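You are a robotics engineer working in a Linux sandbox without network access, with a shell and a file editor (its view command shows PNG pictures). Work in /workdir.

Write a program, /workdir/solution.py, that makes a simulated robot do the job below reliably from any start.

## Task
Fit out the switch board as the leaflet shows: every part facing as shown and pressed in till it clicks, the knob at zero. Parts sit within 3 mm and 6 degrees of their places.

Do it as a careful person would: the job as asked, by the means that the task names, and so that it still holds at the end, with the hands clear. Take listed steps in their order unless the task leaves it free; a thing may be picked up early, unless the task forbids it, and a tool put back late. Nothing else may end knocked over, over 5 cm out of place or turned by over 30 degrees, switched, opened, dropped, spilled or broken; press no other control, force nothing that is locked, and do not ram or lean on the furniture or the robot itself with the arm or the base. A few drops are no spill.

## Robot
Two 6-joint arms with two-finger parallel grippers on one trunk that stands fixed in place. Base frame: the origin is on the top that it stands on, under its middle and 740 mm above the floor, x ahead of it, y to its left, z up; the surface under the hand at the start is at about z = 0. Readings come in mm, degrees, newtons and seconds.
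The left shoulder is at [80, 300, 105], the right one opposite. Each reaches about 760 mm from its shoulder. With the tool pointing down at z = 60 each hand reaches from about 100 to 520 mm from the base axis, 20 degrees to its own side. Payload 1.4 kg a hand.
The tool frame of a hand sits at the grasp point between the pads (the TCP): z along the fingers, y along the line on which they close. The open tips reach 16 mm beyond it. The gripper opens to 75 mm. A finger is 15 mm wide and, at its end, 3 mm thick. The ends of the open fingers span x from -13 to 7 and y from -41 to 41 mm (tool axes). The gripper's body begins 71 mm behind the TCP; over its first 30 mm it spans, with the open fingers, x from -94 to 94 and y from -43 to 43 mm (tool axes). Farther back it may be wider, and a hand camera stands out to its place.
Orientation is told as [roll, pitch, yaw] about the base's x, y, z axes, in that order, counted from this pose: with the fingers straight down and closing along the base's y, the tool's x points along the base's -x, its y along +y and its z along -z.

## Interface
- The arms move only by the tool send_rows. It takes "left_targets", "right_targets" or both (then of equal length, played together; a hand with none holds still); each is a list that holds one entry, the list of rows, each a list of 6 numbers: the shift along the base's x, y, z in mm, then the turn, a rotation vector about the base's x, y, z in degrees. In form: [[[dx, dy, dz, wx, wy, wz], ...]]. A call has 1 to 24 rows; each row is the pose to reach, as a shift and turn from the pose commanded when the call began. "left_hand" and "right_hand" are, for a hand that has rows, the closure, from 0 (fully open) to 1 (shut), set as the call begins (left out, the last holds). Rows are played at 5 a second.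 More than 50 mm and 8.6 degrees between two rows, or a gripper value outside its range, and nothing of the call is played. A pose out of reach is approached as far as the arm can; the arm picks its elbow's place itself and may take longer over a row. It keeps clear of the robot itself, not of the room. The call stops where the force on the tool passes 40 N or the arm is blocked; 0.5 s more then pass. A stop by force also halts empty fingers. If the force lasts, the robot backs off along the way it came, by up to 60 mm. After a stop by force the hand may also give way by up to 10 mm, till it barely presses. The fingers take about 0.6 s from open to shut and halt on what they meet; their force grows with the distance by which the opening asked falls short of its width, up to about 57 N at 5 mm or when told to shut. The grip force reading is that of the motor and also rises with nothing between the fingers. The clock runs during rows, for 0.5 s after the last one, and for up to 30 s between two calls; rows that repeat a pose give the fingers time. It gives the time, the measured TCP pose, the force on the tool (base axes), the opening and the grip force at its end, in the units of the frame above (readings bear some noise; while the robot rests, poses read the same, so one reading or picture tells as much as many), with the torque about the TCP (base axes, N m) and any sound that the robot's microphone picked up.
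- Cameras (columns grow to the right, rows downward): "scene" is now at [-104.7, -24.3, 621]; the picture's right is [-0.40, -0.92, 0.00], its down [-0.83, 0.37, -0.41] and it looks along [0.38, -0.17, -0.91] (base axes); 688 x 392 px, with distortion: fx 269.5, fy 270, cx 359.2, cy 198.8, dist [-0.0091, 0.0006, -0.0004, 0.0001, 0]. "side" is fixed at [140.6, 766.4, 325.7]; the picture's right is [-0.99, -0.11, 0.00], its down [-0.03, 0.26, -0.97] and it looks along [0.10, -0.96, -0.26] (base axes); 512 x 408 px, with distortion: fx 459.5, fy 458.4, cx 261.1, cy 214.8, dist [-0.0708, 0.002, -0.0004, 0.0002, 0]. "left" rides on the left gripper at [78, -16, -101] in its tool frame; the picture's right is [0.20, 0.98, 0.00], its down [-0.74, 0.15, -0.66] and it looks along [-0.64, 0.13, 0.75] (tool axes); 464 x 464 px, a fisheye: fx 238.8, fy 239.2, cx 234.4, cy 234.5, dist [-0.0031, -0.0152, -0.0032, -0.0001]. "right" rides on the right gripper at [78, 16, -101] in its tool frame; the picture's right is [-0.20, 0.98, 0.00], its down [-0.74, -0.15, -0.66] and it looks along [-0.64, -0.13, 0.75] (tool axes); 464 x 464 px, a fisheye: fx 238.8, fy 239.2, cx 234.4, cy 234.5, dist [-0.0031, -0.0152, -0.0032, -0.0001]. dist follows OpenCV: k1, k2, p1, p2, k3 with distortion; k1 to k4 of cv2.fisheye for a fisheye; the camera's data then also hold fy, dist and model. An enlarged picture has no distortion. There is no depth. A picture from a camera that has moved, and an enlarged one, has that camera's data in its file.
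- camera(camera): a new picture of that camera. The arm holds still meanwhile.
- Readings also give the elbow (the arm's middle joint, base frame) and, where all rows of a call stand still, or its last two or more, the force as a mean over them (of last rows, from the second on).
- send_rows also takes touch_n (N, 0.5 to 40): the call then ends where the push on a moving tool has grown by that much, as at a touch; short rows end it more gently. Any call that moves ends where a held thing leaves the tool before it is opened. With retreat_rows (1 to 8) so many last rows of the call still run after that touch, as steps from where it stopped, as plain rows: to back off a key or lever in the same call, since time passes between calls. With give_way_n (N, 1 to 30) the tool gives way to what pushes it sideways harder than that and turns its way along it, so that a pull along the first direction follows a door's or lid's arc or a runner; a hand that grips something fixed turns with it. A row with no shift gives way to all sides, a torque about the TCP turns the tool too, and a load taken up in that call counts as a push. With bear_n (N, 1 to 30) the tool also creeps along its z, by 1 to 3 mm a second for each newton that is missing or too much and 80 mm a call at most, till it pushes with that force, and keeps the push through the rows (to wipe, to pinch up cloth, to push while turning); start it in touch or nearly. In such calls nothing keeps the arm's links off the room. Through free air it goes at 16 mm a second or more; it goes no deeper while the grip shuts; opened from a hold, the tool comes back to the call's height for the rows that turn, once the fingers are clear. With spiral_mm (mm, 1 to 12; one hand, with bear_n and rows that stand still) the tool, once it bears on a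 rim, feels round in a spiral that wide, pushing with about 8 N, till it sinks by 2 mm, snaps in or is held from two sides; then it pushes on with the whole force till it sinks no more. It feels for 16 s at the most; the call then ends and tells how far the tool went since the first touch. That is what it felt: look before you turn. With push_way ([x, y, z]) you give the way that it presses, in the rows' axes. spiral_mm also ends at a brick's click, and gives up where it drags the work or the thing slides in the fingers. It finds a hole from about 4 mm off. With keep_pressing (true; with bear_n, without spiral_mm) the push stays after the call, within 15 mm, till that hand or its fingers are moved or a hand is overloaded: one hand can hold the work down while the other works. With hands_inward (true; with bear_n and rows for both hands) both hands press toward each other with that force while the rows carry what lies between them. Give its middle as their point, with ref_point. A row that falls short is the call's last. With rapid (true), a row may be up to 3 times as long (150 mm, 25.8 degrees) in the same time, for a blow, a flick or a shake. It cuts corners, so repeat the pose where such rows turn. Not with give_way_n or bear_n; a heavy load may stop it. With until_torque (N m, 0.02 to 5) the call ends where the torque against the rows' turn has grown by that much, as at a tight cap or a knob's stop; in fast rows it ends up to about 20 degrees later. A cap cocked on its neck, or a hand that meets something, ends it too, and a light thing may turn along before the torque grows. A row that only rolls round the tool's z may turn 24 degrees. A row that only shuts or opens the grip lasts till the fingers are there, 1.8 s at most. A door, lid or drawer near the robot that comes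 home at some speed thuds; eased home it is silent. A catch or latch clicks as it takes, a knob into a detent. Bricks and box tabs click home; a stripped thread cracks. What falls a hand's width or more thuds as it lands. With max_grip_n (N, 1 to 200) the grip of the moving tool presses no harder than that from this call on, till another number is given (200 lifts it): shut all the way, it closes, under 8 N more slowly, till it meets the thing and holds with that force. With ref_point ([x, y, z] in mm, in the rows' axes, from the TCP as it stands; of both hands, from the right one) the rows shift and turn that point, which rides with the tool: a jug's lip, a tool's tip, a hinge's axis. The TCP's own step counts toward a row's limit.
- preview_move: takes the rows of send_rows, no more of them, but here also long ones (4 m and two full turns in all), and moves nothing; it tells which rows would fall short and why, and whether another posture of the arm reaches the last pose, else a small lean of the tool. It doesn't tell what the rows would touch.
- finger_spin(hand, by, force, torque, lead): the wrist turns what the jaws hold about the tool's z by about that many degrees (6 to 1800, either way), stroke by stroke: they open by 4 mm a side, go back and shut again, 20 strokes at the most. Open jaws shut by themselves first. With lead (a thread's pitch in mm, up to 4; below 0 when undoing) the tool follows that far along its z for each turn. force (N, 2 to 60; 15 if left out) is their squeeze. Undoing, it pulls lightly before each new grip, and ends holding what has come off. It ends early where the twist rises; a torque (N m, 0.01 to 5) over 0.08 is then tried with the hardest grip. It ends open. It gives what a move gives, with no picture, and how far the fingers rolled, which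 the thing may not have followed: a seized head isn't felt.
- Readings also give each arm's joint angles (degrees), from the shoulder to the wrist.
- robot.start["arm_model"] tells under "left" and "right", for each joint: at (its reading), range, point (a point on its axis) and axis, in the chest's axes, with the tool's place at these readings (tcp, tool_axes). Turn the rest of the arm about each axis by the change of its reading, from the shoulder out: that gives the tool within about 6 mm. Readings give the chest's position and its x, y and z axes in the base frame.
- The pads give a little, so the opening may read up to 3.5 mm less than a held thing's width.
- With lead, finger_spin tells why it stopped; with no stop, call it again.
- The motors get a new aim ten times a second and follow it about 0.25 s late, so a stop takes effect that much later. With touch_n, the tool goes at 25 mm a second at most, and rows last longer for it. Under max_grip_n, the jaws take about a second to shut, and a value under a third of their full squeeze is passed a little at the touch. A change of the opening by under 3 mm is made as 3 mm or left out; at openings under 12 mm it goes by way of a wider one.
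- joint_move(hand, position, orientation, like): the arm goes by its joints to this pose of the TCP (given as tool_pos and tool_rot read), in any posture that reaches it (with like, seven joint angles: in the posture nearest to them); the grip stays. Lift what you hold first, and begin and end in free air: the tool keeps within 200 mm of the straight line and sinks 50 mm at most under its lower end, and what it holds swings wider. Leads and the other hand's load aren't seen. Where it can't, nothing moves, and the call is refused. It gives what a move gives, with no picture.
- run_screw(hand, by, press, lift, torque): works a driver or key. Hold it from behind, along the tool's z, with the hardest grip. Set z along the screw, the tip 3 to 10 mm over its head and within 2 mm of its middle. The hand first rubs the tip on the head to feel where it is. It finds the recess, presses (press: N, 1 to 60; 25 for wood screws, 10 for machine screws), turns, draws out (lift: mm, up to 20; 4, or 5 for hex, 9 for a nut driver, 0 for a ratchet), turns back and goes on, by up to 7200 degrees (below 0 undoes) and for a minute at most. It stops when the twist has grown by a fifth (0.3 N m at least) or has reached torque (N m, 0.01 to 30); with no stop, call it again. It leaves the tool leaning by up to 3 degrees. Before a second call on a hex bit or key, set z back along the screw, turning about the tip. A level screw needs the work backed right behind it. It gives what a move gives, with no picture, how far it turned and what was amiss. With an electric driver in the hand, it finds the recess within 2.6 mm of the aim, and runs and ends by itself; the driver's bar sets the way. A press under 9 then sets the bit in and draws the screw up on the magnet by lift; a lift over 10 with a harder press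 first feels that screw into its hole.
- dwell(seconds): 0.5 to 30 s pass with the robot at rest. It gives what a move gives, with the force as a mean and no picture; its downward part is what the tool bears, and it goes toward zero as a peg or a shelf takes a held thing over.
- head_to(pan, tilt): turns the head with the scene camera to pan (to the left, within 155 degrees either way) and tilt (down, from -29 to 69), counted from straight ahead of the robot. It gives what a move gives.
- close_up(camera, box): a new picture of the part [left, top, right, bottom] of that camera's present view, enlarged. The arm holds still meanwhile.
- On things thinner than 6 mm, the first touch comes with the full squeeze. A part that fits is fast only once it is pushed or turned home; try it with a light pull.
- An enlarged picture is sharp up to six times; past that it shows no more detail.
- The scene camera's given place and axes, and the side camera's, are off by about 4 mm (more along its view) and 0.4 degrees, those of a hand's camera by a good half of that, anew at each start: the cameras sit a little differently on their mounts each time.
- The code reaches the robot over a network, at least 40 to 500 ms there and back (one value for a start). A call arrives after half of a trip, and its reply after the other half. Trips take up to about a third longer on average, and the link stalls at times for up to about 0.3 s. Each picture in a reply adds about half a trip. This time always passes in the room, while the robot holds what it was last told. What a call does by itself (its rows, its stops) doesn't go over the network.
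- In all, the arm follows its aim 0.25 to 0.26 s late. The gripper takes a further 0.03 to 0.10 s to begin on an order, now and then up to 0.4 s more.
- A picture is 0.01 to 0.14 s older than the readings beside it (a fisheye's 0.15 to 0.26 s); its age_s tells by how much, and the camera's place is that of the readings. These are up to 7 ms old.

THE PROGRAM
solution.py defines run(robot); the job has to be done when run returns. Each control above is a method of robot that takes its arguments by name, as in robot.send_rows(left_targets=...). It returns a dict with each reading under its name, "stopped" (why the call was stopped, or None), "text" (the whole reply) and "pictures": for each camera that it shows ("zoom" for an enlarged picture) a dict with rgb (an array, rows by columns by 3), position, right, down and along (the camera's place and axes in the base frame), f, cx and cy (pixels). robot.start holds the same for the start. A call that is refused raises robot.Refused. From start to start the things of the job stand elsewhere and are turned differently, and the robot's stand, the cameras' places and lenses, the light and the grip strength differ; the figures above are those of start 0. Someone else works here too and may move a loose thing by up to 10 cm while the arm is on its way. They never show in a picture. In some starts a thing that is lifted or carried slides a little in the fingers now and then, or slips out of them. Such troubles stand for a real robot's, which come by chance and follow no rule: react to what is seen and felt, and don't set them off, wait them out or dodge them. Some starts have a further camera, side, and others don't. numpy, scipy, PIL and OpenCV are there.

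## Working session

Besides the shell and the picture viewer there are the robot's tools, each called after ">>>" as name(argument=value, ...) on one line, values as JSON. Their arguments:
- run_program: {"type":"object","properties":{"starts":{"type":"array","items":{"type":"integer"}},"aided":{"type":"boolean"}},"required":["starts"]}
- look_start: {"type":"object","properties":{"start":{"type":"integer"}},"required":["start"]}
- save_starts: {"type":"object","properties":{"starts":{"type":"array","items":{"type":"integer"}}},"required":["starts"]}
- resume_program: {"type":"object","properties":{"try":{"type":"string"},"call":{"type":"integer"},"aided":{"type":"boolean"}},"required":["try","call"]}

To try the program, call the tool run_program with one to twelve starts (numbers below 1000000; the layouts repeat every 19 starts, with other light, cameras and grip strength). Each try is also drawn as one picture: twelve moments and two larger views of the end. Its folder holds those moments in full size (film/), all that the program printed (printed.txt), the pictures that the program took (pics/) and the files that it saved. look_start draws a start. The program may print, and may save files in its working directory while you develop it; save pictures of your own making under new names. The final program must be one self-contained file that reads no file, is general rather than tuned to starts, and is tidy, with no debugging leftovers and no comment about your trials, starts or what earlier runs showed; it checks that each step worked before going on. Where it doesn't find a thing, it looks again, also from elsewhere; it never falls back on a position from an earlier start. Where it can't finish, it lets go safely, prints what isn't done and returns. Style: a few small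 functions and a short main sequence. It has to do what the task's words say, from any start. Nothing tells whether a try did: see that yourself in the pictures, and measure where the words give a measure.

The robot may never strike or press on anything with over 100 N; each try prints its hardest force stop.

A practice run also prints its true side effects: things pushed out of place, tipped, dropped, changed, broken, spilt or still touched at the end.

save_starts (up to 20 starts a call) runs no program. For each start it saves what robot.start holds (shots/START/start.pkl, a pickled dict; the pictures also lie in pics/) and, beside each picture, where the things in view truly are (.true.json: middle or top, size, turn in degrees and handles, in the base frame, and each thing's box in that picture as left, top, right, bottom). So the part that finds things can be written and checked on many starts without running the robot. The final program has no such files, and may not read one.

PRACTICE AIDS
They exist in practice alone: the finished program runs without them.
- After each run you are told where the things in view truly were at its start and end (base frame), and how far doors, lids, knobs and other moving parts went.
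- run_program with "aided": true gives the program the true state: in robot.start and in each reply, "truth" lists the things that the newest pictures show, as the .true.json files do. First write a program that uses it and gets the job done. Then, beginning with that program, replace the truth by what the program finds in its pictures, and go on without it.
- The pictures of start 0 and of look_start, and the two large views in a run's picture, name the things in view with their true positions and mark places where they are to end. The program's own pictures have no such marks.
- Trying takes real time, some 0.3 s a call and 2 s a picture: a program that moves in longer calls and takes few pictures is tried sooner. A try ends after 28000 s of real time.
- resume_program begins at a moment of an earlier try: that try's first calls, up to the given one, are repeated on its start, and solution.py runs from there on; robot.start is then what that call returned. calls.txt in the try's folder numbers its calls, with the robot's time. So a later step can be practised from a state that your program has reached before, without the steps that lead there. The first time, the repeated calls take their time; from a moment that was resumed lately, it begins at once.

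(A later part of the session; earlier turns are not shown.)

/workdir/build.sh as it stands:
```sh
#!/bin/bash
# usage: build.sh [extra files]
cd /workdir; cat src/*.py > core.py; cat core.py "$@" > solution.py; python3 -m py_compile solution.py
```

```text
                                                                                                                                                                                                                                                                                                                                                                                                                                                                                                                                                                                                                                                                                                                                                                                                                                                                                                                                                                                                                                                                                                                                                                                                                                                                                                                                                                                                                                                                                                                                                                                                                                                                                                                                                                                                                                                                                                                                                                                                                                                                                                                                                                                                                             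                                                                                                                                                                                                                                                                                                                                                                     .

start 7: the program ran to its end; ended at 2205 s after 407 calls; force stops 0; side effects: none; picture: runs/032_start7/film.png
truly, at the start (base frame, mm): surface box middle [340.0, -20.0, 19.0], turned -90.0 degrees; switch module middle [440.0, 333.0, 23.0], turned -90.0 degrees; switch module middle [440.0, 289.0, 23.0], turned -90.0 degrees; switch module middle [440.0, 245.0, 23.0], turned -90.0 degrees; switch module middle [440.0, 201.0, 23.0], turned -90.0 degrees; switch module middle [440.0, 157.0, 23.0], turned -90.0 degrees; fan regulator module middle [360.0, 201.0, 26.0], turned -90.0 degrees; socket module middle [360.0, 325.0, 21.0], turned -90.0 degrees; fuse module middle [280.0, 291.0, 21.0], turned -90.0 degrees; pilot lamp module middle [280.0, 335.0, 22.0], turned -90.0 degrees; geyser switch module middle [360.0, 263.0, 23.0], turned -90.0 degrees; cover plate middle [347.0, -334.0, 28.0], turned -91.0 degrees; regulator knob middle [465.0, -335.0, 13.0], turned -91.0 degrees; fuse carrier middle [280.0, 245.0, 21.0], turned -90.0 degrees; night lamp middle [280.0, 175.0, 32.0], turned -90.0 degrees; module tray middle [360.0, 245.0, 11.0], turned -90.0 degrees
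truly, at the end (base frame, mm): surface box middle [340.0, -20.0, 19.0], turned -90.0 degrees; switch module middle [440.0, 333.0, 23.0], turned -90.0 degrees; switch module middle [440.0, 289.0, 23.0], turned -90.0 degrees; switch module middle [440.0, 245.0, 23.0], turned -90.0 degrees; switch module middle [440.0, 201.0, 23.0], turned -90.0 degrees; switch module middle [440.0, 157.0, 23.0], turned -90.0 degrees; fan regulator module middle [360.0, 201.0, 26.0], turned -90.0 degrees; socket module middle [360.0, 325.0, 21.0], turned -90.0 degrees; fuse module middle [284.0, 292.0, 21.0], turned -90.0 degrees; pilot lamp module middle [246.0, 268.0, 21.0], turned -15.0 degrees; geyser switch module middle [360.0, 263.0, 23.0], turned -90.0 degrees; cover plate middle [347.0, -334.0, 28.0], turned -91.0 degrees; regulator knob middle [465.0, -335.0, 13.0], turned -91.0 degrees; fuse carrier middle [280.0, 245.0, 21.0], turned -90.0 degrees; night lamp middle [280.0, 175.0, 32.0], turned -90.0 degrees; module tray middle [360.0, 245.0, 11.0], turned -90.0 degrees
                                                                                                                                                                                                                                                                                                                                                                                                                                                                                                                                                                                                                                                                                                                                                                                                                                                                                                                                                                                                                                                                                                                                                                                                                                                                                                                                                                    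                                                                                                                                                                                                                                                                                                                                                                                                                                                                                                                                                                                                                                                                                                                                                                                                                                                                                                                                                                                                                                                                                                                                                                                                                              .

start 8: the program ran to its end; ended at 534 s after 154 calls; force stops 0; side effects: sb geyser is still touched; picture: runs/032_start8/film.png
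truly, at the start (base frame, mm): surface box middle [396.0, 26.0, 19.0], turned -93.0 degrees; switch module middle [440.0, 383.0, 23.0], turned -90.0 degrees; switch module middle [440.0, 339.0, 23.0], turned -90.0 degrees; switch module middle [440.0, 295.0, 23.0], turned -90.0 degrees; switch module middle [440.0, 251.0, 23.0], turned -90.0 degrees; switch module middle [440.0, 207.0, 23.0], turned -90.0 degrees; fan regulator module middle [360.0, 251.0, 26.0], turned -90.0 degrees; socket module middle [360.0, 375.0, 21.0], turned -90.0 degrees; fuse module middle [280.0, 341.0, 21.0], turned -90.0 degrees; pilot lamp module middle [280.0, 385.0, 22.0], turned -90.0 degrees; geyser switch module middle [360.0, 313.0, 23.0], turned -90.0 degrees; cover plate middle [335.0, -249.0, 28.0], turned -106.0 degrees; regulator knob middle [449.0, -281.0, 13.0], turned -106.0 degrees; fuse carrier middle [280.0, 295.0, 21.0], turned -90.0 degrees; night lamp middle [280.0, 225.0, 32.0], turned -90.0 degrees; module tray middle [360.0, 295.0, 11.0], turned -90.0 degrees
truly, at the end (base frame, mm): surface box middle [396.0, 26.0, 19.0], turned -93.0 degrees; switch module middle [440.0, 383.0, 23.0], turned -90.0 degrees; switch module middle [440.0, 339.0, 23.0], turned -90.0 degrees; switch module middle [440.0, 295.0, 23.0], turned -90.0 degrees; switch module middle [440.0, 251.0, 23.0], turned -90.0 degrees; switch module middle [440.0, 207.0, 23.0], turned -90.0 degrees; fan regulator module middle [360.0, 251.0, 26.0], turned -90.0 degrees; socket module middle [360.0, 375.0, 21.0], turned -90.0 degrees; fuse module middle [280.0, 341.0, 21.0], turned -90.0 degrees; pilot lamp module middle [280.0, 385.0, 22.0], turned -90.0 degrees; geyser switch module middle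 [395.0, 29.0, 90.0], turned -93.0 degrees; cover plate middle [335.0, -249.0, 28.0], turned -106.0 degrees; regulator knob middle [449.0, -281.0, 13.0], turned -106.0 degrees; fuse carrier middle [280.0, 295.0, 21.0], turned -90.0 degrees; night lamp middle [280.0, 225.0, 32.0], turned -90.0 degrees; switch board leaflet middle [629.0, 7.0, 133.0], turned -91.0 degrees
                                                                                                                                                                                                                                                                                                                                                                                                                                                                                                                                                                                                                                                                                                                                                                                                                                                                                                                                                                                                                                                                                                                                                                                                                                                                                                                                                                                                                                                                                                                                                                                                                                                                                                                                                                                                                                                                                                                                                                                                                                                                                                           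                                                                                                                                                                                                                                                                                                                                                                                                                                                                                       .

start 9: the program ran to its end; ended at 355 s after 88 calls; force stops 0; side effects: sb switch0 is still touched; picture: runs/032_start9/film.png
truly, at the start (base frame, mm): surface box middle [340.0, 30.0, 19.0], turned -90.0 degrees; switch module middle [440.0, 383.0, 23.0], turned -90.0 degrees; switch module middle [440.0, 339.0, 23.0], turned -90.0 degrees; switch module middle [440.0, 295.0, 23.0], turned -90.0 degrees; switch module middle [440.0, 251.0, 23.0], turned -90.0 degrees; switch module middle [440.0, 207.0, 23.0], turned -90.0 degrees; fan regulator module middle [360.0, 251.0, 26.0], turned -90.0 degrees; socket module middle [360.0, 375.0, 21.0], turned -90.0 degrees; fuse module middle [280.0, 341.0, 21.0], turned -90.0 degrees; pilot lamp module middle [280.0, 385.0, 22.0], turned -90.0 degrees; geyser switch module middle [360.0, 313.0, 23.0], turned -90.0 degrees; cover plate middle [337.0, -252.0, 28.0], turned -99.0 degrees; regulator knob middle [454.0, -272.0, 13.0], turned -99.0 degrees; fuse carrier middle [280.0, 295.0, 21.0], turned -90.0 degrees; night lamp middle [280.0, 225.0, 32.0], turned -90.0 degrees; module tray middle [360.0, 295.0, 11.0], turned -90.0 degrees
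truly, at the end (base frame, mm): surface box middle [340.0, 30.0, 19.0], turned -90.0 degrees; switch module middle [339.0, 33.0, 85.0], turned -90.0 degrees; switch module middle [440.0, 339.0, 23.0], turned -90.0 degrees; switch module middle [440.0, 295.0, 23.0], turned -90.0 degrees; switch module middle [440.0, 251.0, 23.0], turned -90.0 degrees; switch module middle [147.0, 41.0, 17.0], turned -110.0 degrees; fan regulator module middle [360.0, 251.0, 26.0], turned -90.0 degrees; socket module middle [360.0, 375.0, 21.0], turned -90.0 degrees; fuse module middle [280.0, 341.0, 21.0], turned -90.0 degrees; pilot lamp module middle [280.0, 385.0, 22.0], turned -90.0 degrees; geyser switch module middle [360.0, 313.0, 23.0], turned -90.0 degrees; cover plate middle [337.0, -252.0, 28.0], turned -99.0 degrees; regulator knob middle [454.0, -272.0, 13.0], turned -99.0 degrees; fuse carrier middle [280.0, 295.0, 21.0], turned -90.0 degrees; night lamp middle [280.0, 225.0, 32.0], turned -90.0 degrees; switch board leaflet middle [622.0, 49.0, 133.0], turned -91.0 degrees
                                                                                                                                                                                                                                                                                                                                                                                                                                                                                                                                                                                                                                                                                                                                                                                                                                                                                                                                                                                                                                                                                                                                                                                                                                                                                                                                                             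                                                                                                                                                                                                                                                                                                                                                                                                                                                                                                                                                                                                                                                                                                                                                                                                                                                                                                                                                                                                                                                                                                                                                                                                                                     .

start 10: the program ran to its end; ended at 159 s after 58 calls; force stops 0; side effects: sb socket is still touched; picture: runs/032_start10/film.png
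truly, at the start (base frame, mm): surface box middle [319.0, -191.0, 19.0], turned -92.0 degrees; switch module middle [390.0, 183.0, 23.0], turned -90.0 degrees; switch module middle [390.0, 139.0, 23.0], turned -90.0 degrees; switch module middle [390.0, 95.0, 23.0], turned -90.0 degrees; switch module middle [390.0, 51.0, 23.0], turned -90.0 degrees; switch module middle [390.0, 7.0, 23.0], turned -90.0 degrees; fan regulator module middle [310.0, 51.0, 26.0], turned -90.0 degrees; socket module middle [310.0, 175.0, 21.0], turned -90.0 degrees; fuse module middle [230.0, 141.0, 21.0], turned -90.0 degrees; pilot lamp module middle [230.0, 185.0, 22.0], turned -90.0 degrees; geyser switch module middle [310.0, 113.0, 23.0], turned -90.0 degrees; cover plate middle [288.0, -486.0, 28.0], turned -84.0 degrees; regulator knob middle [406.0, -472.0, 13.0], turned -84.0 degrees; fuse carrier middle [230.0, 95.0, 21.0], turned -90.0 degrees; night lamp middle [230.0, 25.0, 32.0], turned -90.0 degrees; switch board leaflet middle [581.0, -178.0, 133.0], turned -88.0 degrees
truly, at the end (base frame, mm): surface box middle [319.0, -191.0, 19.0], turned -92.0 degrees; switch module middle [390.0, 183.0, 23.0], turned -90.0 degrees; switch module middle [390.0, 139.0, 23.0], turned -90.0 degrees; switch module middle [390.0, 95.0, 23.0], turned -90.0 degrees; switch module middle [390.0, 51.0, 23.0], turned -90.0 degrees; switch module middle [390.0, 7.0, 23.0], turned -90.0 degrees; fan regulator module middle [310.0, 51.0, 26.0], turned -90.0 degrees; socket module middle [321.0, -192.0, 89.0], turned -91.0 degrees; fuse module middle [230.0, 141.0, 21.0], turned -90.0 degrees; pilot lamp module middle [230.0, 185.0, 22.0], turned -90.0 degrees; geyser switch module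 middle [317.0, 113.0, 23.0], turned -88.0 degrees; cover plate middle [288.0, -486.0, 28.0], turned -84.0 degrees; regulator knob middle [406.0, -472.0, 13.0], turned -84.0 degrees; fuse carrier middle [230.0, 95.0, 21.0], turned -90.0 degrees; night lamp middle [230.0, 25.0, 32.0], turned -90.0 degrees; switch board leaflet middle [581.0, -178.0, 133.0], turned -88.0 degrees
                                                                                                                                                                                                                                                                                                                                                                                                                                                                                                                                                                                                                                                                                                                                                                                                                                                                                                                                                                                                                                                                                                                                                                                                                                                                                                                                                                                                                                                                                                                                                                                                                                                                                                                                                                                                                                                                                                                                                                                                                                                                                                    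                                                                                                                                                                                                                                                                                                                                                                                                                                                                                              .

start 11: the program ran to its end; ended at 151 s after 54 calls; force stops 0; side effects: sb regulator is still touched; picture: runs/032_start11/film.png
truly, at the start (base frame, mm): surface box middle [333.0, -3.0, 19.0], turned -93.0 degrees; switch module middle [390.0, 333.0, 23.0], turned -90.0 degrees; switch module middle [390.0, 289.0, 23.0], turned -90.0 degrees; switch module middle [390.0, 245.0, 23.0], turned -90.0 degrees; switch module middle [390.0, 201.0, 23.0], turned -90.0 degrees; switch module middle [390.0, 157.0, 23.0], turned -90.0 degrees; fan regulator module middle [310.0, 201.0, 26.0], turned -90.0 degrees; socket module middle [310.0, 325.0, 21.0], turned -90.0 degrees; fuse module middle [230.0, 291.0, 21.0], turned -90.0 degrees; pilot lamp module middle [230.0, 335.0, 22.0], turned -90.0 degrees; geyser switch module middle [310.0, 263.0, 23.0], turned -90.0 degrees; cover plate middle [302.0, -291.0, 28.0], turned -89.0 degrees; regulator knob middle [420.0, -290.0, 13.0], turned -89.0 degrees; fuse carrier middle [230.0, 245.0, 21.0], turned -90.0 degrees; night lamp middle [230.0, 175.0, 32.0], turned -90.0 degrees; cover plate tray middle [322.0, -291.0, 12.0], turned -89.0 degrees
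truly, at the end (base frame, mm): surface box middle [333.0, -3.0, 19.0], turned -93.0 degrees; switch module middle [390.0, 333.0, 23.0], turned -90.0 degrees; switch module middle [390.0, 289.0, 23.0], turned -90.0 degrees; switch module middle [390.0, 245.0, 23.0], turned -90.0 degrees; switch module middle [390.0, 201.0, 23.0], turned -90.0 degrees; switch module middle [390.0, 157.0, 23.0], turned -90.0 degrees; fan regulator module middle [329.0, -2.0, 91.0], turned -94.0 degrees; socket module middle [310.0, 325.0, 21.0], turned -90.0 degrees; fuse module middle [230.0, 291.0, 21.0], turned -90.0 degrees; pilot lamp module middle [230.0, 335.0, 22.0], turned -90.0 degrees; geyser switch module middle [310.0, 263.0, 23.0], turned -90.0 degrees; cover plate middle [302.0, -291.0, 28.0], turned -89.0 degrees; regulator knob middle [420.0, -290.0, 13.0], turned -89.0 degrees; fuse carrier middle [230.0, 245.0, 21.0], turned -90.0 degrees; night lamp middle [230.0, 175.0, 32.0], turned -90.0 degrees; switch board leaflet middle [581.0, -24.0, 133.0], turned -93.0 degrees
                                                                                                                                                                                                                                                                                                                                                                                                                                                                                                                                                                                                                                                                                                                                                                                                                                                                                                                                                                                                                                                                                                                                                                                                                                                                                                                                                            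                                                                                                                                                                                                                                                                                                                                                                                                                                                                                                                                                                                                                                                                                                                                                                                                                                                                                                                                                                                                                                                                                                                                                                                                                                      .
```

```bash
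cd /workdir && ./build.sh; for s in 0 1 3 4 5 7 8 9; do echo "== $s"; grep -E "DROP|STANDUP|MISHAP|FETCHED|GAVE|pick |relay|width|>>" runs/032_start$s/printed.txt | cut -c1-125 | sed 's/^ *//' | tail -n +3 | uniq | head -24 | tr '\n' '|'; echo; done
```

```text
== 0
relay [312.22 225.5 ]|pick left 14 180 [311.51 101.31   4.3 ] opening 62.25|width 43.5|DROP regulator [253.42  23.45  66.57] 35.351168261452045|STANDUP regulator [284.08  15.58  25.24] lean 84 z axis [ 0.05 -0.99  0.1 ] t 366.8|pick right 52 90 [284.08  15.58  25.24] opening 62.25|MISHAP 385.8 the fingers don't get round the regulator|STANDUP regulator [286.33 -12.02  25.4 ] lean 82 z axis [-0.01 -0.99  0.13] t 390.3|MISHAP 390.3 the regulator lies out of reach|STANDUP regulator [285.05  15.42  24.57] lean 84 z axis [ 0.03 -0.99  0.1 ] t 647.8|pick right 52 0 [285.05  15.42  24.57] opening 58.25|MISHAP 674.2 the fingers don't get round the regulator|STANDUP regulator [277.64  -3.72  22.48] lean 82 z axis [ 0.69 -0.71  0.13] t 679.6|MISHAP 679.6 the regulator lies out of reach|STANDUP regulator [284.16  15.65  25.03] lean 84 z axis [ 0.04 -0.99  0.1 ] t 943.6|pick right 52 0 [284.16  15.65  25.03] opening 54.25|MISHAP 967.2 the fingers don't get round the regulator|STANDUP regulator [275.6  -11.05  24.32] lean 84 z axis [ 0.79 -0.61  0.11] t 972.1|pick left 80 180 [275.6  -11.05  24.32] opening 54.25|MISHAP 988.6 the left hand doesn't reach that far|STANDUP regulator [268.45  -3.24  28.41] lean 101 z axis [ 0.98 -0.03 -0.2 ] t 993.2|MISHAP 993.2 the regulator lies out of reach|STANDUP regulator [284.47  15.48  25.08] lean 84 z axis [ 0.03 -0.99  0.1 ] t 1244.9|pick right 52 0 [284.47  15.48  25.08] opening 54.25|
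== 1
DROP pilot [221.22 163.51  65.04] 38.771632936092075|STANDUP pilot [206.62 197.34   4.22] lean 72 z axis [0.12 0.94 0.31] t 336.5|pick left 44 0 [206.62 197.34   4.22] opening 51.25|MISHAP 390.4 the fingers don't get round the pilot|STANDUP pilot [199.91 187.66   5.57] lean 96 z axis [ 0.3   0.95 -0.1 ] t 395.5|pick left 72 0 [199.91 187.66   5.57] opening 62.25|width 43.4|relay [197.25   1.79]|MISHAP 456.7 the pilot has been turned and is looked at anew|STANDUP pilot [198.12   3.63   6.47] lean 80 z axis [-0.97 -0.17  0.17] t 725.7|pick left 40 0 [198.12   3.63   6.47] opening 58.25|>> 748.5 left hand out of reach, approached as far as the arm can: row 2 (row 2: the arm would meet the robot's body; shor|MISHAP 749.4 the left arm was stopped on its way|STANDUP pilot [200.66   6.29   9.31] lean 86 z axis [-0.98 -0.18  0.07] t 751.4|pick left 48 0 [200.66   6.29   9.31] opening 58.25|>> 768.4 left hand out of reach, approached as far as the arm can: row 2 (row 2: the arm would meet the robot's body; shor|MISHAP 769.3 the left arm was stopped on its way|STANDUP pilot [200.56   5.95   9.26] lean 86 z axis [-0.98 -0.18  0.07] t 771.5|pick left 48 0 [200.56   5.95   9.26] opening 54.25|>> 789.9 left hand out of reach, approached as far as the arm can: row 3 (row 3: the arm would meet the robot's body; shor|MISHAP 790.8 the left arm was stopped on its way|STANDUP pilot [201.71   6.39   9.26] lean 86 z axis [-0.98 -0.19  0.07] t 793.0|pick left 48 0 [201.71   6.39   9.26] opening 54.25|>> 811.5 left hand out of reach, approached as far as the arm can: row 2 (row 2: the arm would meet the robot's body; shor|
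== 3
DROP lamp [267.12 160.62  70.94] 37.187563755234045|STANDUP lamp [166.24 105.03  13.27] lean 90 z axis [0.95 0.3  0.  ] t 339.5|pick left 72 180 [166.24 105.03  13.27] opening 59.85|width 41.3|relay [170.19 -27.01]|pick left 14 180 [169.09 -26.04  20.  ] opening 59.85|MISHAP 392.7 the lamp isn't where it was|STANDUP lamp [166.65 -26.64  17.05] lean 92 z axis [-0.02  1.   -0.03] t 650.0|pick left 52 180 [166.65 -26.64  17.05] opening 59.85|width 41.3|relay [146.96  37.35]|pick right 14 180 [147.69  35.25   1.66] opening 59.85|width 41.0|relay [170.   0.]|pick left 14 180 [171.41  -1.73   0.28] opening 59.85|width 41.0|FETCHED lamp grip lean 15.075352279658151 yaw -39.86695197820081 setbacks 1|
== 4
DROP lamp [231.18  88.74  72.59] 48.867147748711346|MISHAP 286.7 not found: lamp|MISHAP 523.2 not found: lamp|MISHAP 759.7 not found: lamp|MISHAP 1001.7 not found: lamp|MISHAP 1262.0 not found: lamp|MISHAP 1519.0 not found: lamp|MISHAP 1781.0 not found: lamp|MISHAP 2043.2 not found: lamp|MISHAP 2043.2 too many setbacks|GAVE UP lamp|
== 5
relay [302.17 220.25]|pick left 14 180 [301.98 157.68   4.12] opening 62.25|width 43.3|DROP geyser [309.95 127.78  67.24] 41.99135090908087|STANDUP geyser [275.12 133.24  18.15] lean 84 z axis [-0.25  0.96  0.1 ] t 360.2|pick left 60 -90 [275.12 133.24  18.15] opening 39.7|width 21.1|relay [187.21 -71.22]|MISHAP 412.8 the geyser has been turned and is looked at anew|pick right 14 180 [191.85 -69.39   0.05] opening 58.25|MISHAP 486.7 the geyser isn't where it was|pick left 14 0 [ 96.63 -46.65  -0.  ] opening 58.25|width 43.6|relay [170. -70.]|pick right 14 0 [168.8  -70.17  -0.09] opening 58.25|width 43.3|FETCHED geyser grip lean 14.093205751135102 yaw -140.64819731159199 setbacks 2|
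== 7
DROP pilot [244.31 259.1   67.5 ] 41.35736878725718|STANDUP pilot [256.   258.57  15.86] lean 65 z axis [-0.79  0.44  0.42] t 321.1|MISHAP 321.1 the pilot lies out of reach|STANDUP pilot [254.72 257.61  15.83] lean 65 z axis [-0.79  0.44  0.42] t 577.7|MISHAP 577.7 the pilot lies out of reach|STANDUP pilot [255.05 257.2   15.74] lean 65 z axis [-0.8   0.43  0.42] t 841.6|MISHAP 841.6 the pilot lies out of reach|STANDUP pilot [254.98 256.75  15.79] lean 65 z axis [-0.8   0.43  0.42] t 1104.9|MISHAP 1104.9 the pilot lies out of reach|STANDUP pilot [255.01 256.61  16.95] lean 65 z axis [-0.8   0.43  0.42] t 1357.7|MISHAP 1357.7 the pilot lies out of reach|STANDUP pilot [255.02 256.93  16.09] lean 65 z axis [-0.8   0.43  0.42] t 1642.7|MISHAP 1642.7 the pilot lies out of reach|STANDUP pilot [254.94 257.41  16.05] lean 65 z axis [-0.8   0.43  0.42] t 1918.7|MISHAP 1918.7 the pilot lies out of reach|STANDUP pilot [255.11 256.04  16.51] lean 65 z axis [-0.8   0.43  0.42] t 2203.5|MISHAP 2203.5 the pilot lies out of reach|MISHAP 2203.5 too many setbacks|GAVE UP pilot|
== 8
DROP geyser [240.95  17.59  65.54] 48.42477536396652|STANDUP geyser [248.68 144.71   1.41] lean 86 z axis [-0.53 -0.85  0.07] t 347.2|pick right 48 0 [248.68 144.71   1.41] opening 62.25|width 43.1|relay [163.14   9.34]|MISHAP 398.5 the geyser has been turned and is looked at anew|pick right 14 180 [165.17  11.34   0.  ] opening 62.25|width 43.6|relay [195.   0.]|pick left 14 180 [195.49  -0.85  -0.19] opening 62.25|width 43.3|FETCHED geyser grip lean 14.383949259283893 yaw -43.34520190096889 setbacks 1|
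== 9
DROP switch [261.96  35.42  66.55] 37.910975765596426|pick left 14 180 [440.53 381.23   4.03] opening 62.25|width 43.5|FETCHED switch grip lean 14.103601626548581 yaw -89.61589433234698 setbacks 0|
```

```bash
cd /workdir && cat build.sh && wc -l src/*.py solution.py && ls runs | tail -5
```

```text
#!/bin/bash
# usage: build.sh [extra files]
cd /workdir; cat src/*.py > core.py; cat core.py "$@" > solution.py; python3 -m py_compile solution.py
    71 src/10_geom.py
   210 src/20_models.py
   195 src/30_fit.py
   180 src/35_find.py
    49 src/40_kin.py
   215 src/50_hand.py
    83 src/60_job.py
   413 src/70_flow.py
  1416 solution.py
  2832 total
032_start4
032_start5
032_start7
032_start8
032_start9
```

```bash
cd /workdir && cat src/60_job.py
```

```text
# ---------------------------------------------------------------- seeing with a hand

ON_THE_TABLE = np.array([1.0, 1.0, 0.2, 0.1, 0.1, 1.5])
PAD, TIP = np.array([-2.5, 0, 10]), np.array([2.0, 0, 16])
ROUND = ("carrier", "knob")


def has_fallen(thing):
    return lean_of(thing.T) > 6


def has_room(T, opening, things):
    """Whether a hand, opened that wide, comes down to a pose without meeting the table or the things."""
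    hand = [Thing("finger", T @ shift(y=opening / 2)), Thing("thumb", T @ shift(y=-opening / 2)), Thing("wrist", T)]
    edges = np.vstack([carry(t.T, t.shape.rows[:, 0]) for t in things])
    return min(t.corners[:, 2].min() for t in hand) > 2 and not hidden(edges, T[:3, 3] - [0, 0, 1e4], hand, 2).any()


def relocate(view, thing, others):
    """Moves a thing to where it matches clearly better, nearer to the camera or farther from it, if there is such a place."""
    guess = thing.placed(thing.T)
    if thing.match < 0.55:
        locate_thing(view, guess, others, np.array([6, 6, 0.1, 0.02, 0.02, 0.02]))
    fit(view, FIXED, {guess: LEVEL + [0, 0, 3, 0, 0, 0]}, others)
    if has_fallen(thing):
        guess = shaken(view, guess, others, lambda t: t.match)
    if guess.match > max(0.5, thing.match + 0.08):
        thing.T, thing.match = guess.T, guess.match


def look(hand, things, target=None):
    """Finds the hand's true pose, and refines those of the things that show well, from a picture."""
    view, things = hand.picture(), [t for t in things if t is not hand.held]
    view.T = guess = hand.T @ view.T
    room = slack(5, 2) if hand.sightings else slack(8, 3)
    match = locate_camera(view, things, things, room)
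    before = [t.T for t in things]
    level = {t: pose((*t.T[:2, 3], 0), yaw_of(t.T)) for t in things if t.kind == "box"}
    fit(view, room, {t: ON_THE_TABLE for t in things}, anchors={view: guess, **level})
    for thing, T in zip(things, before):
        thing.T = thing.T if thing.match > (0.35 if thing is target else 0.55) else T
    if target:
        relocate(view, target, [t for t in things if t is not target])
    if match > 0.3:
        hand.sighted(view.T @ inv(hand.lens.T))
    return view


def squared(kind, grip):
    """A held part's pose in the tool as flat pads leave it: midway between them and square to them."""
    across = grip[1, :3] * [1, 1, 0] if kind in ROUND else np.round(grip[1, :3])
    square = moved(grip, np.r_[0, 0, 0, np.degrees(np.cross(grip[:3, :3] @ unit(across), [0, 1, 0]))])
    square[1, 3] = 0
    return square


def examine(hand, things):
    """Finds from a close view how the held part sits in the fingers, and refines the hand's pose."""
    view = hand.picture(None if hand.held.kind == "cover" else np.array([0, 0, 18]))
    things = [t for t in things if t is not hand.held]
    around = [t.placed(inv(hand.T) @ t.T) for t in things]
    view.riders, guesses = view.riders[:-1], []
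    for swing in (0, 10, -10, 20, -20):
        part = Thing(hand.held.kind, shift(*PAD) @ pose(pitch=swing) @ shift(*-PAD) @ hand.grip)
        locate_thing(view, part, around, slack(3, 1))
        fit(view, FIXED, {part: np.array([4, 0.7, 4, 1, 5, 1])}, around, (6, 5, 4, 3, 2, 2), {part: squared(part.kind, part.T)})
        guesses.append(part)
        if part.match > 0.55:
            break
    part = max(guesses, key=lambda t: t.match)
    hand.grip = part.T
    view.riders[3:] = [Thing(part.kind, inv(view.T) @ part.T)]
    view.T = hand.T @ view.T
    fit(view, slack(0.5, 0.2), {t: FIXED for t in things}, reaches=(4, 3, 2, 2))
    hand.sighted(view.T @ inv(hand.lens.T))
    return view, part


def tool_at(T, point, turn, tilt):
    """The tool's pose with a point of its own at the origin of T, leaning by tilt toward its camera."""
    return T @ pose((0, 0, 0), turn, -tilt) @ DOWN @ shift(*-point)
```

```bash
cd /workdir && cat src/70_flow.py
```

```text
# ---------------------------------------------------------------- the job

# A part is taken at the height grip. Its foot is lined up at the height hover in the board, begins to go in at mouth, is led to
# entry, is in once it is below deep, and is home at seat. It is pressed on its top by the fingers, spread by that much; plugs are
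# first pressed while the fingers hold them.
Handling = namedtuple("Handling", "grip hover mouth entry deep seat top spread")
MODULE = Handling(28.6, 55, 38, 25, 35.5, 14, 36, 0)
HANDLING = dict(
    switch=MODULE, geyser=MODULE, pilot=MODULE, socket=MODULE._replace(top=33),
    fuse=MODULE._replace(top=33, spread=22), regulator=MODULE._replace(top=33, spread=26),
    cover=Handling(11.2, 61, 47, 41.5, 46, 38, 8, 0),
    carrier=Handling(24.5, 54, 47, 36, 44.8, 33, 30, 0),
    knob=Handling(12, 63, 57, 48, 55.2, 47.5, 17, 0),
    lamp=Handling(27, 54, 47, 36, 44.8, 33, 50, 12))
PLUGS = ("carrier", "knob", "lamp")
LEAFLET = [("switch", -2.5, 1), ("switch", -1.5, 1), ("switch", -0.5, 1), ("switch", 0.5, 1), ("switch", 2.5, -1),
           ("socket", 1, -1), ("regulator", 2, 1), ("geyser", -0.5, -1), ("pilot", -1.5, -1), ("fuse", -2.5, -1),
           ("cover", 0, 0), ("carrier", -2.5, -1), ("knob", 2, 1), ("lamp", 1, -1)]

HEAD_SLACK = np.array([2, 2, 10, 0.3, 0.3, 0.1])

# The tool's lean and the least bend of the elbow with which a part may be taken.
EASY = [(14, 40), (8, 40), (20, 40), (2, 40), (-4, 40)]
ANYHOW = EASY + [(26, 40), (32, 40), (36, 40), (-14, 40), (20, 0), (26, 0), (32, 0), (-26, 0)]


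def sideways(miss, part):
    """How far a small step takes the mating faces of a part sideways."""
    return np.hypot(norm(miss[:2]), np.radians(miss[5]) * (0.6 * part.shape.radius if part else 20))


def thickness(kind, hold):
    """How thick a part is between the fingers; the cover is taken by its middle bar."""
    return 21.5 if kind == "cover" else 2 * SHAPES[kind].half_size[round(abs(hold[1, 1]))]


class Job:
    def __init__(self, robot):
        self.robot, self.hands = robot, [Hand(robot, "left"), Hand(robot, "right")]
        self.loose, self.things, self.box = [kind for kind, _, _ in LEAFLET], [], Thing("box", np.eye(4))
        self.on_board, self.setbacks = False, 0

    @property
    def holder(self):
        return next((hand for hand in self.hands if hand.held), None)

    def use(self, user):
        """Gives one hand, or none, the work space: any other is parked at its side."""
        for hand in self.hands:
            if hand is not user:
                hand.park()

    def enlarged(self, whole, spots):
        """Close views through the head's camera that show these places."""
        corner, done = np.array(whole.rgb.shape[1::-1]) - 1, []
        for spot in spots:
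            if whole.holds(whole.project(spot)) and all(norm(spot - other) > 100 for other in done):
                done.append(spot)
                half = 0.18 * corner
                middle = np.clip(whole.project(spot), half, corner - half)
                view = View(self.robot.close_up(camera="scene", box=[*(middle - half), *(middle + half)])["pictures"]["zoom"])
                view.T = whole.T @ inv(View(whole.data).T) @ view.T
                yield view

    def sightings(self, view, kinds, spare=10):
        found = []
        for kind, count in Counter(kinds).items():
            model = Thing(kind, shift(z=FEET.get(kind, 4)), self.box.own if kind == "box" else None)
            face = "board" if kind == "box" and "cover" not in self.loose else kind
            found += [(score, thing, view.T[:3, 3]) for score, thing in sightings(view, model, face, count + spare)]
        return found

    def overlook(self, hand, x, y):
        """A view from high above the table, which also tells how the hand's readings are off."""
        self.use(hand)
        hand.travel(pose((x, y, 170)) @ DOWN)
        return look(hand, self.things)

    def sweeps(self, wanted):
        """Rounds of views and sightings: from the head, of the likely places and then of all, and at last from each hand."""
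        likely = [t.T[:3, 3] for t in self.things if t.kind != "tray" and not tray_under(t, self.things)]
        for pan in (0, 20, -20):
            self.use(None)
            self.robot.head_to(pan=pan, tilt=55)
            whole = View(self.robot.camera(camera="scene")["pictures"]["scene"])
            big = self.sightings(whole, FURNISHINGS, 0)
            fit(whole, HEAD_SLACK, {t: LEVEL for t in select(big, FURNISHINGS)}, reaches=(4, 4, 3, 3, 2, 2, 1.5, 1.5))
            everywhere = [np.array([x, y + 8 * pan, 0]) for x in (200, 450) for y in (-260, 0, 260)]
            views = list(self.enlarged(whole, [t.T[:3, 3] for _, t, _ in big] + likely + (everywhere if pan else [])))
            yield views, big + [found for view in views for found in self.sightings(view, wanted)]
        for hand, way in zip(self.hands, (1, -1)):
            for x, y in ((330, 380), (330, 130), (200, 60)):
                yield [], self.sightings(self.overlook(hand, x, y * way), wanted)

    def survey(self):
        """Finds the board, the trays and the parts that are still to be fitted, standing or fallen."""
        held, views, seen = [hand.held for hand in self.hands if hand.held], [], []
        wanted = FURNISHINGS + self.loose[len(held):]
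        for hand in self.hands:
            hand.sightings = []
        for close, found in self.sweeps(wanted):
            views, seen = views + close, seen + found
            self.things = select(seen, wanted)
            missing = Counter(wanted) - Counter(t.kind for t in self.things)
            if not missing:
                break
        if missing.keys() & FURNISHINGS:
            raise Lost("not found: " + ", ".join(missing))
        self.box = next(t for t in self.things if t.kind == "box")
        for _, thing, eye in seen:
            if thing in self.things and thing.kind in HANDLING:
                thing.T = upright(thing, self.things, yaw_of(self.box.T), eye)
        for kind in missing.elements():
            score, part = max((found for view in views for found in fallen(view, kind, self.things)), key=lambda found: found[0])
            if score < 0.28:
                raise Lost("not found: " + kind)
            self.things.append(part)
        self.things += held
        for hand, way in zip(self.hands[::-1], (-1, 1)):
            self.overlook(hand, 300, 130 * way)

    def holds(self, kind, places, stances, across=False):
        """The hands, and the tool's poses on a part, that get it to all these places; the handiest come first."""
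        turns = range(0, 360, 20 if kind in ROUND else 90 if across else 180)
        twist = (0, 45, -45)[self.setbacks % 3]
        hands = sorted(self.hands, key=lambda hand: hand.parked)[::-1 if self.setbacks % 2 else 1]
        for x, (tilt, bend), hand in product((14, -36, 36) if kind == "cover" else (0,), stances, hands):
            holds = [tool_at(shift(x, 0, HANDLING[kind].grip + 0.14 * (max(tilt, 0) - 14)), PAD, turn, tilt) for turn in turns]
            holds = [hold for hold in holds if all(hand.reaches(T @ hold, bend) for T in places)]
            holds.sort(key=lambda hold: max(abs(hand.chain.inverse(T @ hold)[0][5] - twist) for T in places))
            for hold in holds[::2 if kind in ROUND else 1]:
                self.use(hand)
                if hand.stays_clear([T @ hold for T in places]):
                    yield hand, hold

    def grasps(self, part, places, stances, across=False):
        """The holds for which the fingers also find room beside the part."""
        return (choice for choice in self.holds(part.kind, [part.T, *places], stances, across) if self.opening(part, choice[1]))

    def opening(self, part, hold):
        """How wide the fingers may open beside a part's neighbours, if at all."""
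        widths = [thickness(part.kind, hold) + play for play in (18, 14, 10, 7)[min(self.setbacks // 2, 2):]]
        anyway = widths[-1] if self.setbacks > 1 and not has_fallen(part) else None
        return next((w for w in widths if has_room(part.T @ hold, w, [t for t in self.things if t is not part])), anyway)

    def free_spots(self, part):
        """Places on the bare table in front of the robot, the roomiest first."""
        def room(xy):
            return min(60, norm(xy) - 90, *(t.gap([*xy, 0]) for t in self.things if t is not part))
        spots = [xy for xy in product(range(120, 330, 25), range(-280, 281, 35)) if room(xy) > 35]
        return [pose((*xy, 0), yaw_of(self.box.T)) for xy in sorted(spots, key=lambda xy: 0.1 * abs(xy[1]) - room(xy))]

    def miss(self, hand, goal, target):
        """Looks, and tells the step from the held part, or else the pads, to where they are to be."""
        look(hand, self.things, target)
        if target and target.match < 0.35:
            raise Lost(f"the {target.kind} isn't where it was")
        if hand.held:
            examine(hand, self.things)
        point = hand.grip if hand.held else shift(*PAD)
        return step_to(hand.T @ point, goal() @ point)

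    def approach(self, hand, goal, target, width=None):
        """Takes the tool to above a pose and looks."""
        self.use(hand)
        hand.travel(goal(), width)
        self.miss(hand, goal, target)

    def align(self, hand, goal, target, tolerance):
        """Brings the tool to a pose that follows what the hand sees."""
        for attempt in range(9):
            hand.settle(goal())
            miss = self.miss(hand, goal, target)
            if sideways(miss, hand.held) < tolerance * (1 + 0.08 * attempt) and norm(miss[3:]) < 2 * tolerance:
                return
        if sideways(miss, hand.held) > tolerance + 4:
            raise Lost(f"the {hand.side} hand doesn't come to its place")

    def descend(self, hand, goal, part):
        """Lowers the open fingers round a part, and makes up for what they are off."""
        lead = np.zeros(3)
        for _ in range(4):
            hand.move(shift(*lead) @ goal(), pace=6)
            miss = self.miss(hand, goal, part)
            if norm(miss[:2]) > 6 or miss[2] < -8:
                raise Mishap(f"the fingers don't get round the {part.kind}")
            if norm(miss[:2]) < 3.5 and abs(miss[2]) < 2:
                return
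            lead += 0.5 * miss[:3]

    def pick(self, part, hand, hold):
        width, opening = thickness(part.kind, hold), self.opening(part, hold)
        above = shift(z=part.corners[:, 2].max() - carry(part.T @ hold, PAD)[2] + 14.5)
        self.approach(hand, lambda: part.T @ hold, part, opening)
        self.align(hand, lambda: above @ part.T @ hold, part, (opening - width) / 9 + 0.2)
        self.descend(hand, lambda: part.T @ hold, part)
        grip = squared(part.kind, inv(hand.T) @ part.T)
        hand.jaws(0)
        if abs(hand.width - width) > 6:
            hand.jaws(opening)
            raise Lost(f"the fingers missed the {part.kind}")
        hand.held, hand.grip, hand.grasped, self.on_board = part, grip, hand.width, False
        hand.rise()
        examine(hand, self.things)

    def let_go(self, hand):
        hand.held.T, hand.held = hand.T @ hand.grip, None
        hand.jaws(hand.width + 10)
        hand.move(shift(z=35) @ hand.T, pace=10)

    def set_down(self, hand, spot):
        part = hand.held
        self.approach(hand, lambda: spot @ inv(hand.grip), None)
        self.align(hand, lambda: shift(z=15) @ spot @ inv(hand.grip), None, 1.5 if part.kind in IN_HOLDERS else 4.0)
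        hand.move(shift(z=-1.5) @ spot @ inv(hand.grip), pace=4)
        self.let_go(hand)
        part.T = pose((*part.T[:2, 3], spot[2, 3]), yaw_of(part.T))
        look(hand, self.things, part)

    def relay(self, part, goal):
        """Takes a part to where a hand that gets to its place can take it."""
        spots = [spot @ pose(yaw=turn) for turn in (0, 50, -50) for spot in self.free_spots(part)[:20]]
        serves = lru_cache(None)(lambda i: any(self.holds(part.kind, [spots[i], goal], EASY)))
        for hand, hold in islice(chain(self.grasps(part, [], EASY), self.grasps(part, [], ANYHOW, across=True)), 8):
            for i, spot in enumerate(spots):
                if hand.reaches(spot @ hold, 40) and hand.stays_clear([spot @ hold]) and serves(i):
                    self.pick(part, hand, hold)
                    return self.set_down(hand, spot)

    def slanted_grasps(self, part, most):
        """The hands and holds that take a fallen part, with the tool's tilt from the part's own axis; the least come first."""
        point = carry(inv(part.T), np.maximum(carry(part.T, [0, 0, HANDLING[part.kind].grip]), [-np.inf, -np.inf, 17]))
        turns = range(0, 360, 20 if part.kind in ROUND else 90)
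        for tilt, turn, hand in product(sorted(range(-most, most + 1, 4), key=abs), turns, self.hands):
            hold = tool_at(shift(*point), PAD, turn, tilt)
            T = part.T @ hold
            if lean_of(T @ DOWN) < 41 and abs(T[2, 1]) < 0.45 and self.opening(part, hold) and hand.reaches(T):
                self.use(hand)
                if hand.stays_clear([T]):
                    yield hand, hold, tilt

    def stand_up(self, part):
        """Sets a fallen part on its foot, or where the hand can't lean that far, on its side and ready for it."""
        for hand, hold, tilt in islice(self.slanted_grasps(part, 180), 8):
            lean = np.clip(tilt if abs(tilt) <= 60 else tilt - 90 * np.sign(tilt), -44, 44)
            for spot, yaw in product(self.free_spots(part)[:60:3], range(0, 360, 20)):
                turned = part.placed(tool_at(spot, PAD, yaw, lean) @ inv(hold))
                turned.T[2, 3] -= turned.corners[:, 2].min()
                T = turned.T @ hold
                if has_room(T, 60, [t for t in self.things if t is not part]) and hand.reaches(T) and hand.stays_clear([T]):
                    if abs(tilt) <= 60 or any(self.slanted_grasps(turned, 60)):
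                        self.pick(part, hand, hold)
                        return self.set_down(hand, turned.T)
        raise Lost(f"the {part.kind} lies out of reach")

    def fetch(self, part, goal):
        """Takes a part in a hand that gets it to its place."""
        if has_fallen(part) and part.kind != "cover":
            self.stand_up(part)
            if part.kind not in IN_HOLDERS:
                raise Lost(f"the {part.kind} has been turned and is looked at anew")
        choice = next(self.grasps(part, [goal], EASY), None)
        if not choice and part.kind != "cover" and not (part.kind in IN_HOLDERS and tray_under(part, self.things)):
            self.relay(part, goal)
        choice = choice or next(self.grasps(part, [goal], ANYHOW), None)
        if not choice:
            raise Lost(f"the {part.kind} is out of reach")
        self.pick(part, *choice)

    def insert(self, hand, seat):
        """Leads the held part into its place, lifting it for a new try where it misses."""
        part, handling, lead = hand.held, HANDLING[hand.held.kind], np.zeros(2)

        def tool(height):
            return self.box.T @ at_height(seat, height) @ inv(hand.grip)
        self.approach(hand, lambda: tool(handling.hover), self.box)
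        for attempt in range(9):
            self.align(hand, lambda: shift(*lead) @ tool(handling.hover), self.box, 1.1)
            hand.move(tool(handling.mouth + 4), pace=3)
            miss = self.miss(hand, lambda: tool(handling.mouth + 4), self.box)
            if sideways(miss, part) < 1.3 + 0.1 * attempt:
                hand.move(tool(handling.mouth + 1), tool(handling.entry), pace=3)
                miss = self.miss(hand, lambda: tool(handling.deep), self.box)
                if miss[2] > -0.2 * attempt:
                    return
            lead = np.clip(lead + 0.3 * miss[:2], -1, 1)
            hand.move(tool(handling.hover + 4), pace=8)
        raise Lost(f"the {part.kind} doesn't go in")

    def bear_down(self, hand, T, point):
        """Presses ever harder till the part clicks, or the fingers slide off."""
        for newtons in (10, 15, 20, 25):
            if self.clicks or not hand.push(T, point, newtons) or norm(step_to(hand.T, T)[:2]) > 12:
                break
        else:
            if not self.clicks:
                hand.send([hand.aim] * 10, bear_n=30, push_way=[0, 0, -1])
        hand.push(T, point, 0)

    @property
    def clicks(self):
        return sum(hand.clicks for hand in self.hands)

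    def over(self, kind, seat):
        """Takes a hand to above a part's place, unless it is there; returns it, and the tool's turn."""
        hand, hold = next(self.holds(kind, [self.box.T @ seat], ANYHOW), (None, None))
        if not hand:
            raise Lost(f"the place of the {kind} is out of reach")
        if norm(step_to(hand.T, shift(z=40) @ self.box.T @ seat @ hold) * LEVER) > 50:
            self.approach(hand, lambda: self.box.T @ seat @ hold, self.box)
        return hand, shift(*-hold[:3, 3]) @ hold

    def lies_in(self, hand, part, seat):
        """Finds how a part lies that was let go at its place, and tells whether it has sunk in."""
        rest, handling = [t for t in self.things if t is not part], HANDLING[part.kind]
        view = look(hand, rest)
        guesses = [part.placed(self.box.T @ at_height(seat, z)) for z in np.arange(handling.seat, handling.mouth + 4, 3)]
        for guess in guesses:
            fit(view, FIXED, {guess: np.array([1, 1, 2, 2, 2, 2])}, rest)
        best = max(guesses, key=lambda t: t.match)
        if best.match < 0.35:
            self.on_board = False
            raise Lost(f"the {part.kind} isn't in its place")
        part.T = best.T
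        off = inv(self.box.T @ seat) @ part.T
        return off[2, 3] + np.radians(lean_of(off)) * 0.6 * part.shape.radius < 7

    def put_in(self, part, seat):
        goal = self.box.T @ seat
        if self.holder and (has_fallen(part) or part.kind not in IN_HOLDERS):
            if has_fallen(part) or self.setbacks % 4 == 3 or not self.holder.reaches(goal @ inv(self.holder.grip)):
                self.set_down(self.holder, part.T)
        if not self.holder:
            self.fetch(part, goal)
        hand = self.holder
        for each in self.hands:
            each.clicks = 0
        self.insert(hand, seat)
        if part.kind in PLUGS:
            self.bear_down(hand, self.box.T @ shift(z=1.5) @ seat @ inv(hand.grip), hand.grip[:3, 3])
        self.on_board = True
        self.let_go(hand)
        if not (self.clicks or part.kind in PLUGS or self.lies_in(hand, part, seat)):
            raise Mishap(f"the {part.kind} lies on top of its place")

    def place(self, kind, seat):
        """Puts a part into its place in the board."""
        parts = [self.holder.held] if self.holder else [t for t in self.things if t.kind == kind]
        part = min(parts, key=lambda t: (not self.opening(t, shift(z=40) @ DOWN), norm(t.T[:2, 3] - self.box.T[:2, 3])))
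        if not (self.on_board and self.lies_in(self.over(kind, seat)[0], part, seat)):
            self.put_in(part, seat)
        self.things.remove(part)
        self.loose.remove(kind)
        self.box.own, self.on_board = self.box.shape.joined(part.shape, seat), False

    def press(self, kind, seat):
        """Presses a part that lies in its place, unless it has clicked."""
        if self.clicks:
            return
        handling, (hand, turned) = HANDLING[kind], self.over(kind, seat)

        def tool(height=0.0):
            return self.box.T @ seat @ shift(z=handling.top + 1.5 + height) @ turned @ shift(*-TIP)
        hand.jaws(handling.spread)
        self.align(hand, lambda: tool(SHAPES[kind].height - handling.top + 8), self.box, 2.5)
        hand.move(tool(-2), pace=4)
        self.bear_down(hand, tool(), TIP)
        hand.move(tool(35), pace=12)
        if not self.clicks:
            raise Mishap(f"the {kind} doesn't click")

    def persist(self, step, *arguments):
        """Does a step, and after a mishap tries it anew, looking for things again where they are lost."""
        lost = not self.things
        for setbacks in range(8):
            self.setbacks = setbacks
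            try:
                if lost:
                    self.survey()
                return step(*arguments)
            except (Mishap, self.robot.Refused) as mishap:
                print(mishap)
                lost = isinstance(mishap, Lost) and not self.on_board
                for hand in self.hands:
                    with suppress(Mishap):
                        hand.rise()
        raise Mishap("too many setbacks")

    def fit_part(self, kind, column, row):
        seat = shift(column * PITCH, row * ROW, HANDLING[kind].seat)
        self.persist(self.place, kind, seat)
        self.persist(self.press, kind, seat)

    def withdraw(self):
        """Puts back what is still held and takes the hands away."""
        with suppress(Mishap, self.robot.Refused):
            if self.holder:
                self.set_down(self.holder, self.holder.held.T)
        with suppress(Mishap, self.robot.Refused):
            self.use(None)


def run(robot):
    job = Job(robot)
    for done, step in enumerate(LEAFLET):
        try:
            job.fit_part(*step)
        except Mishap:
            print("Not done:", ", ".join(kind for kind, _, _ in LEAFLET[done:]))
            break
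    else:
        print("All parts have clicked home.")
    job.withdraw()
```

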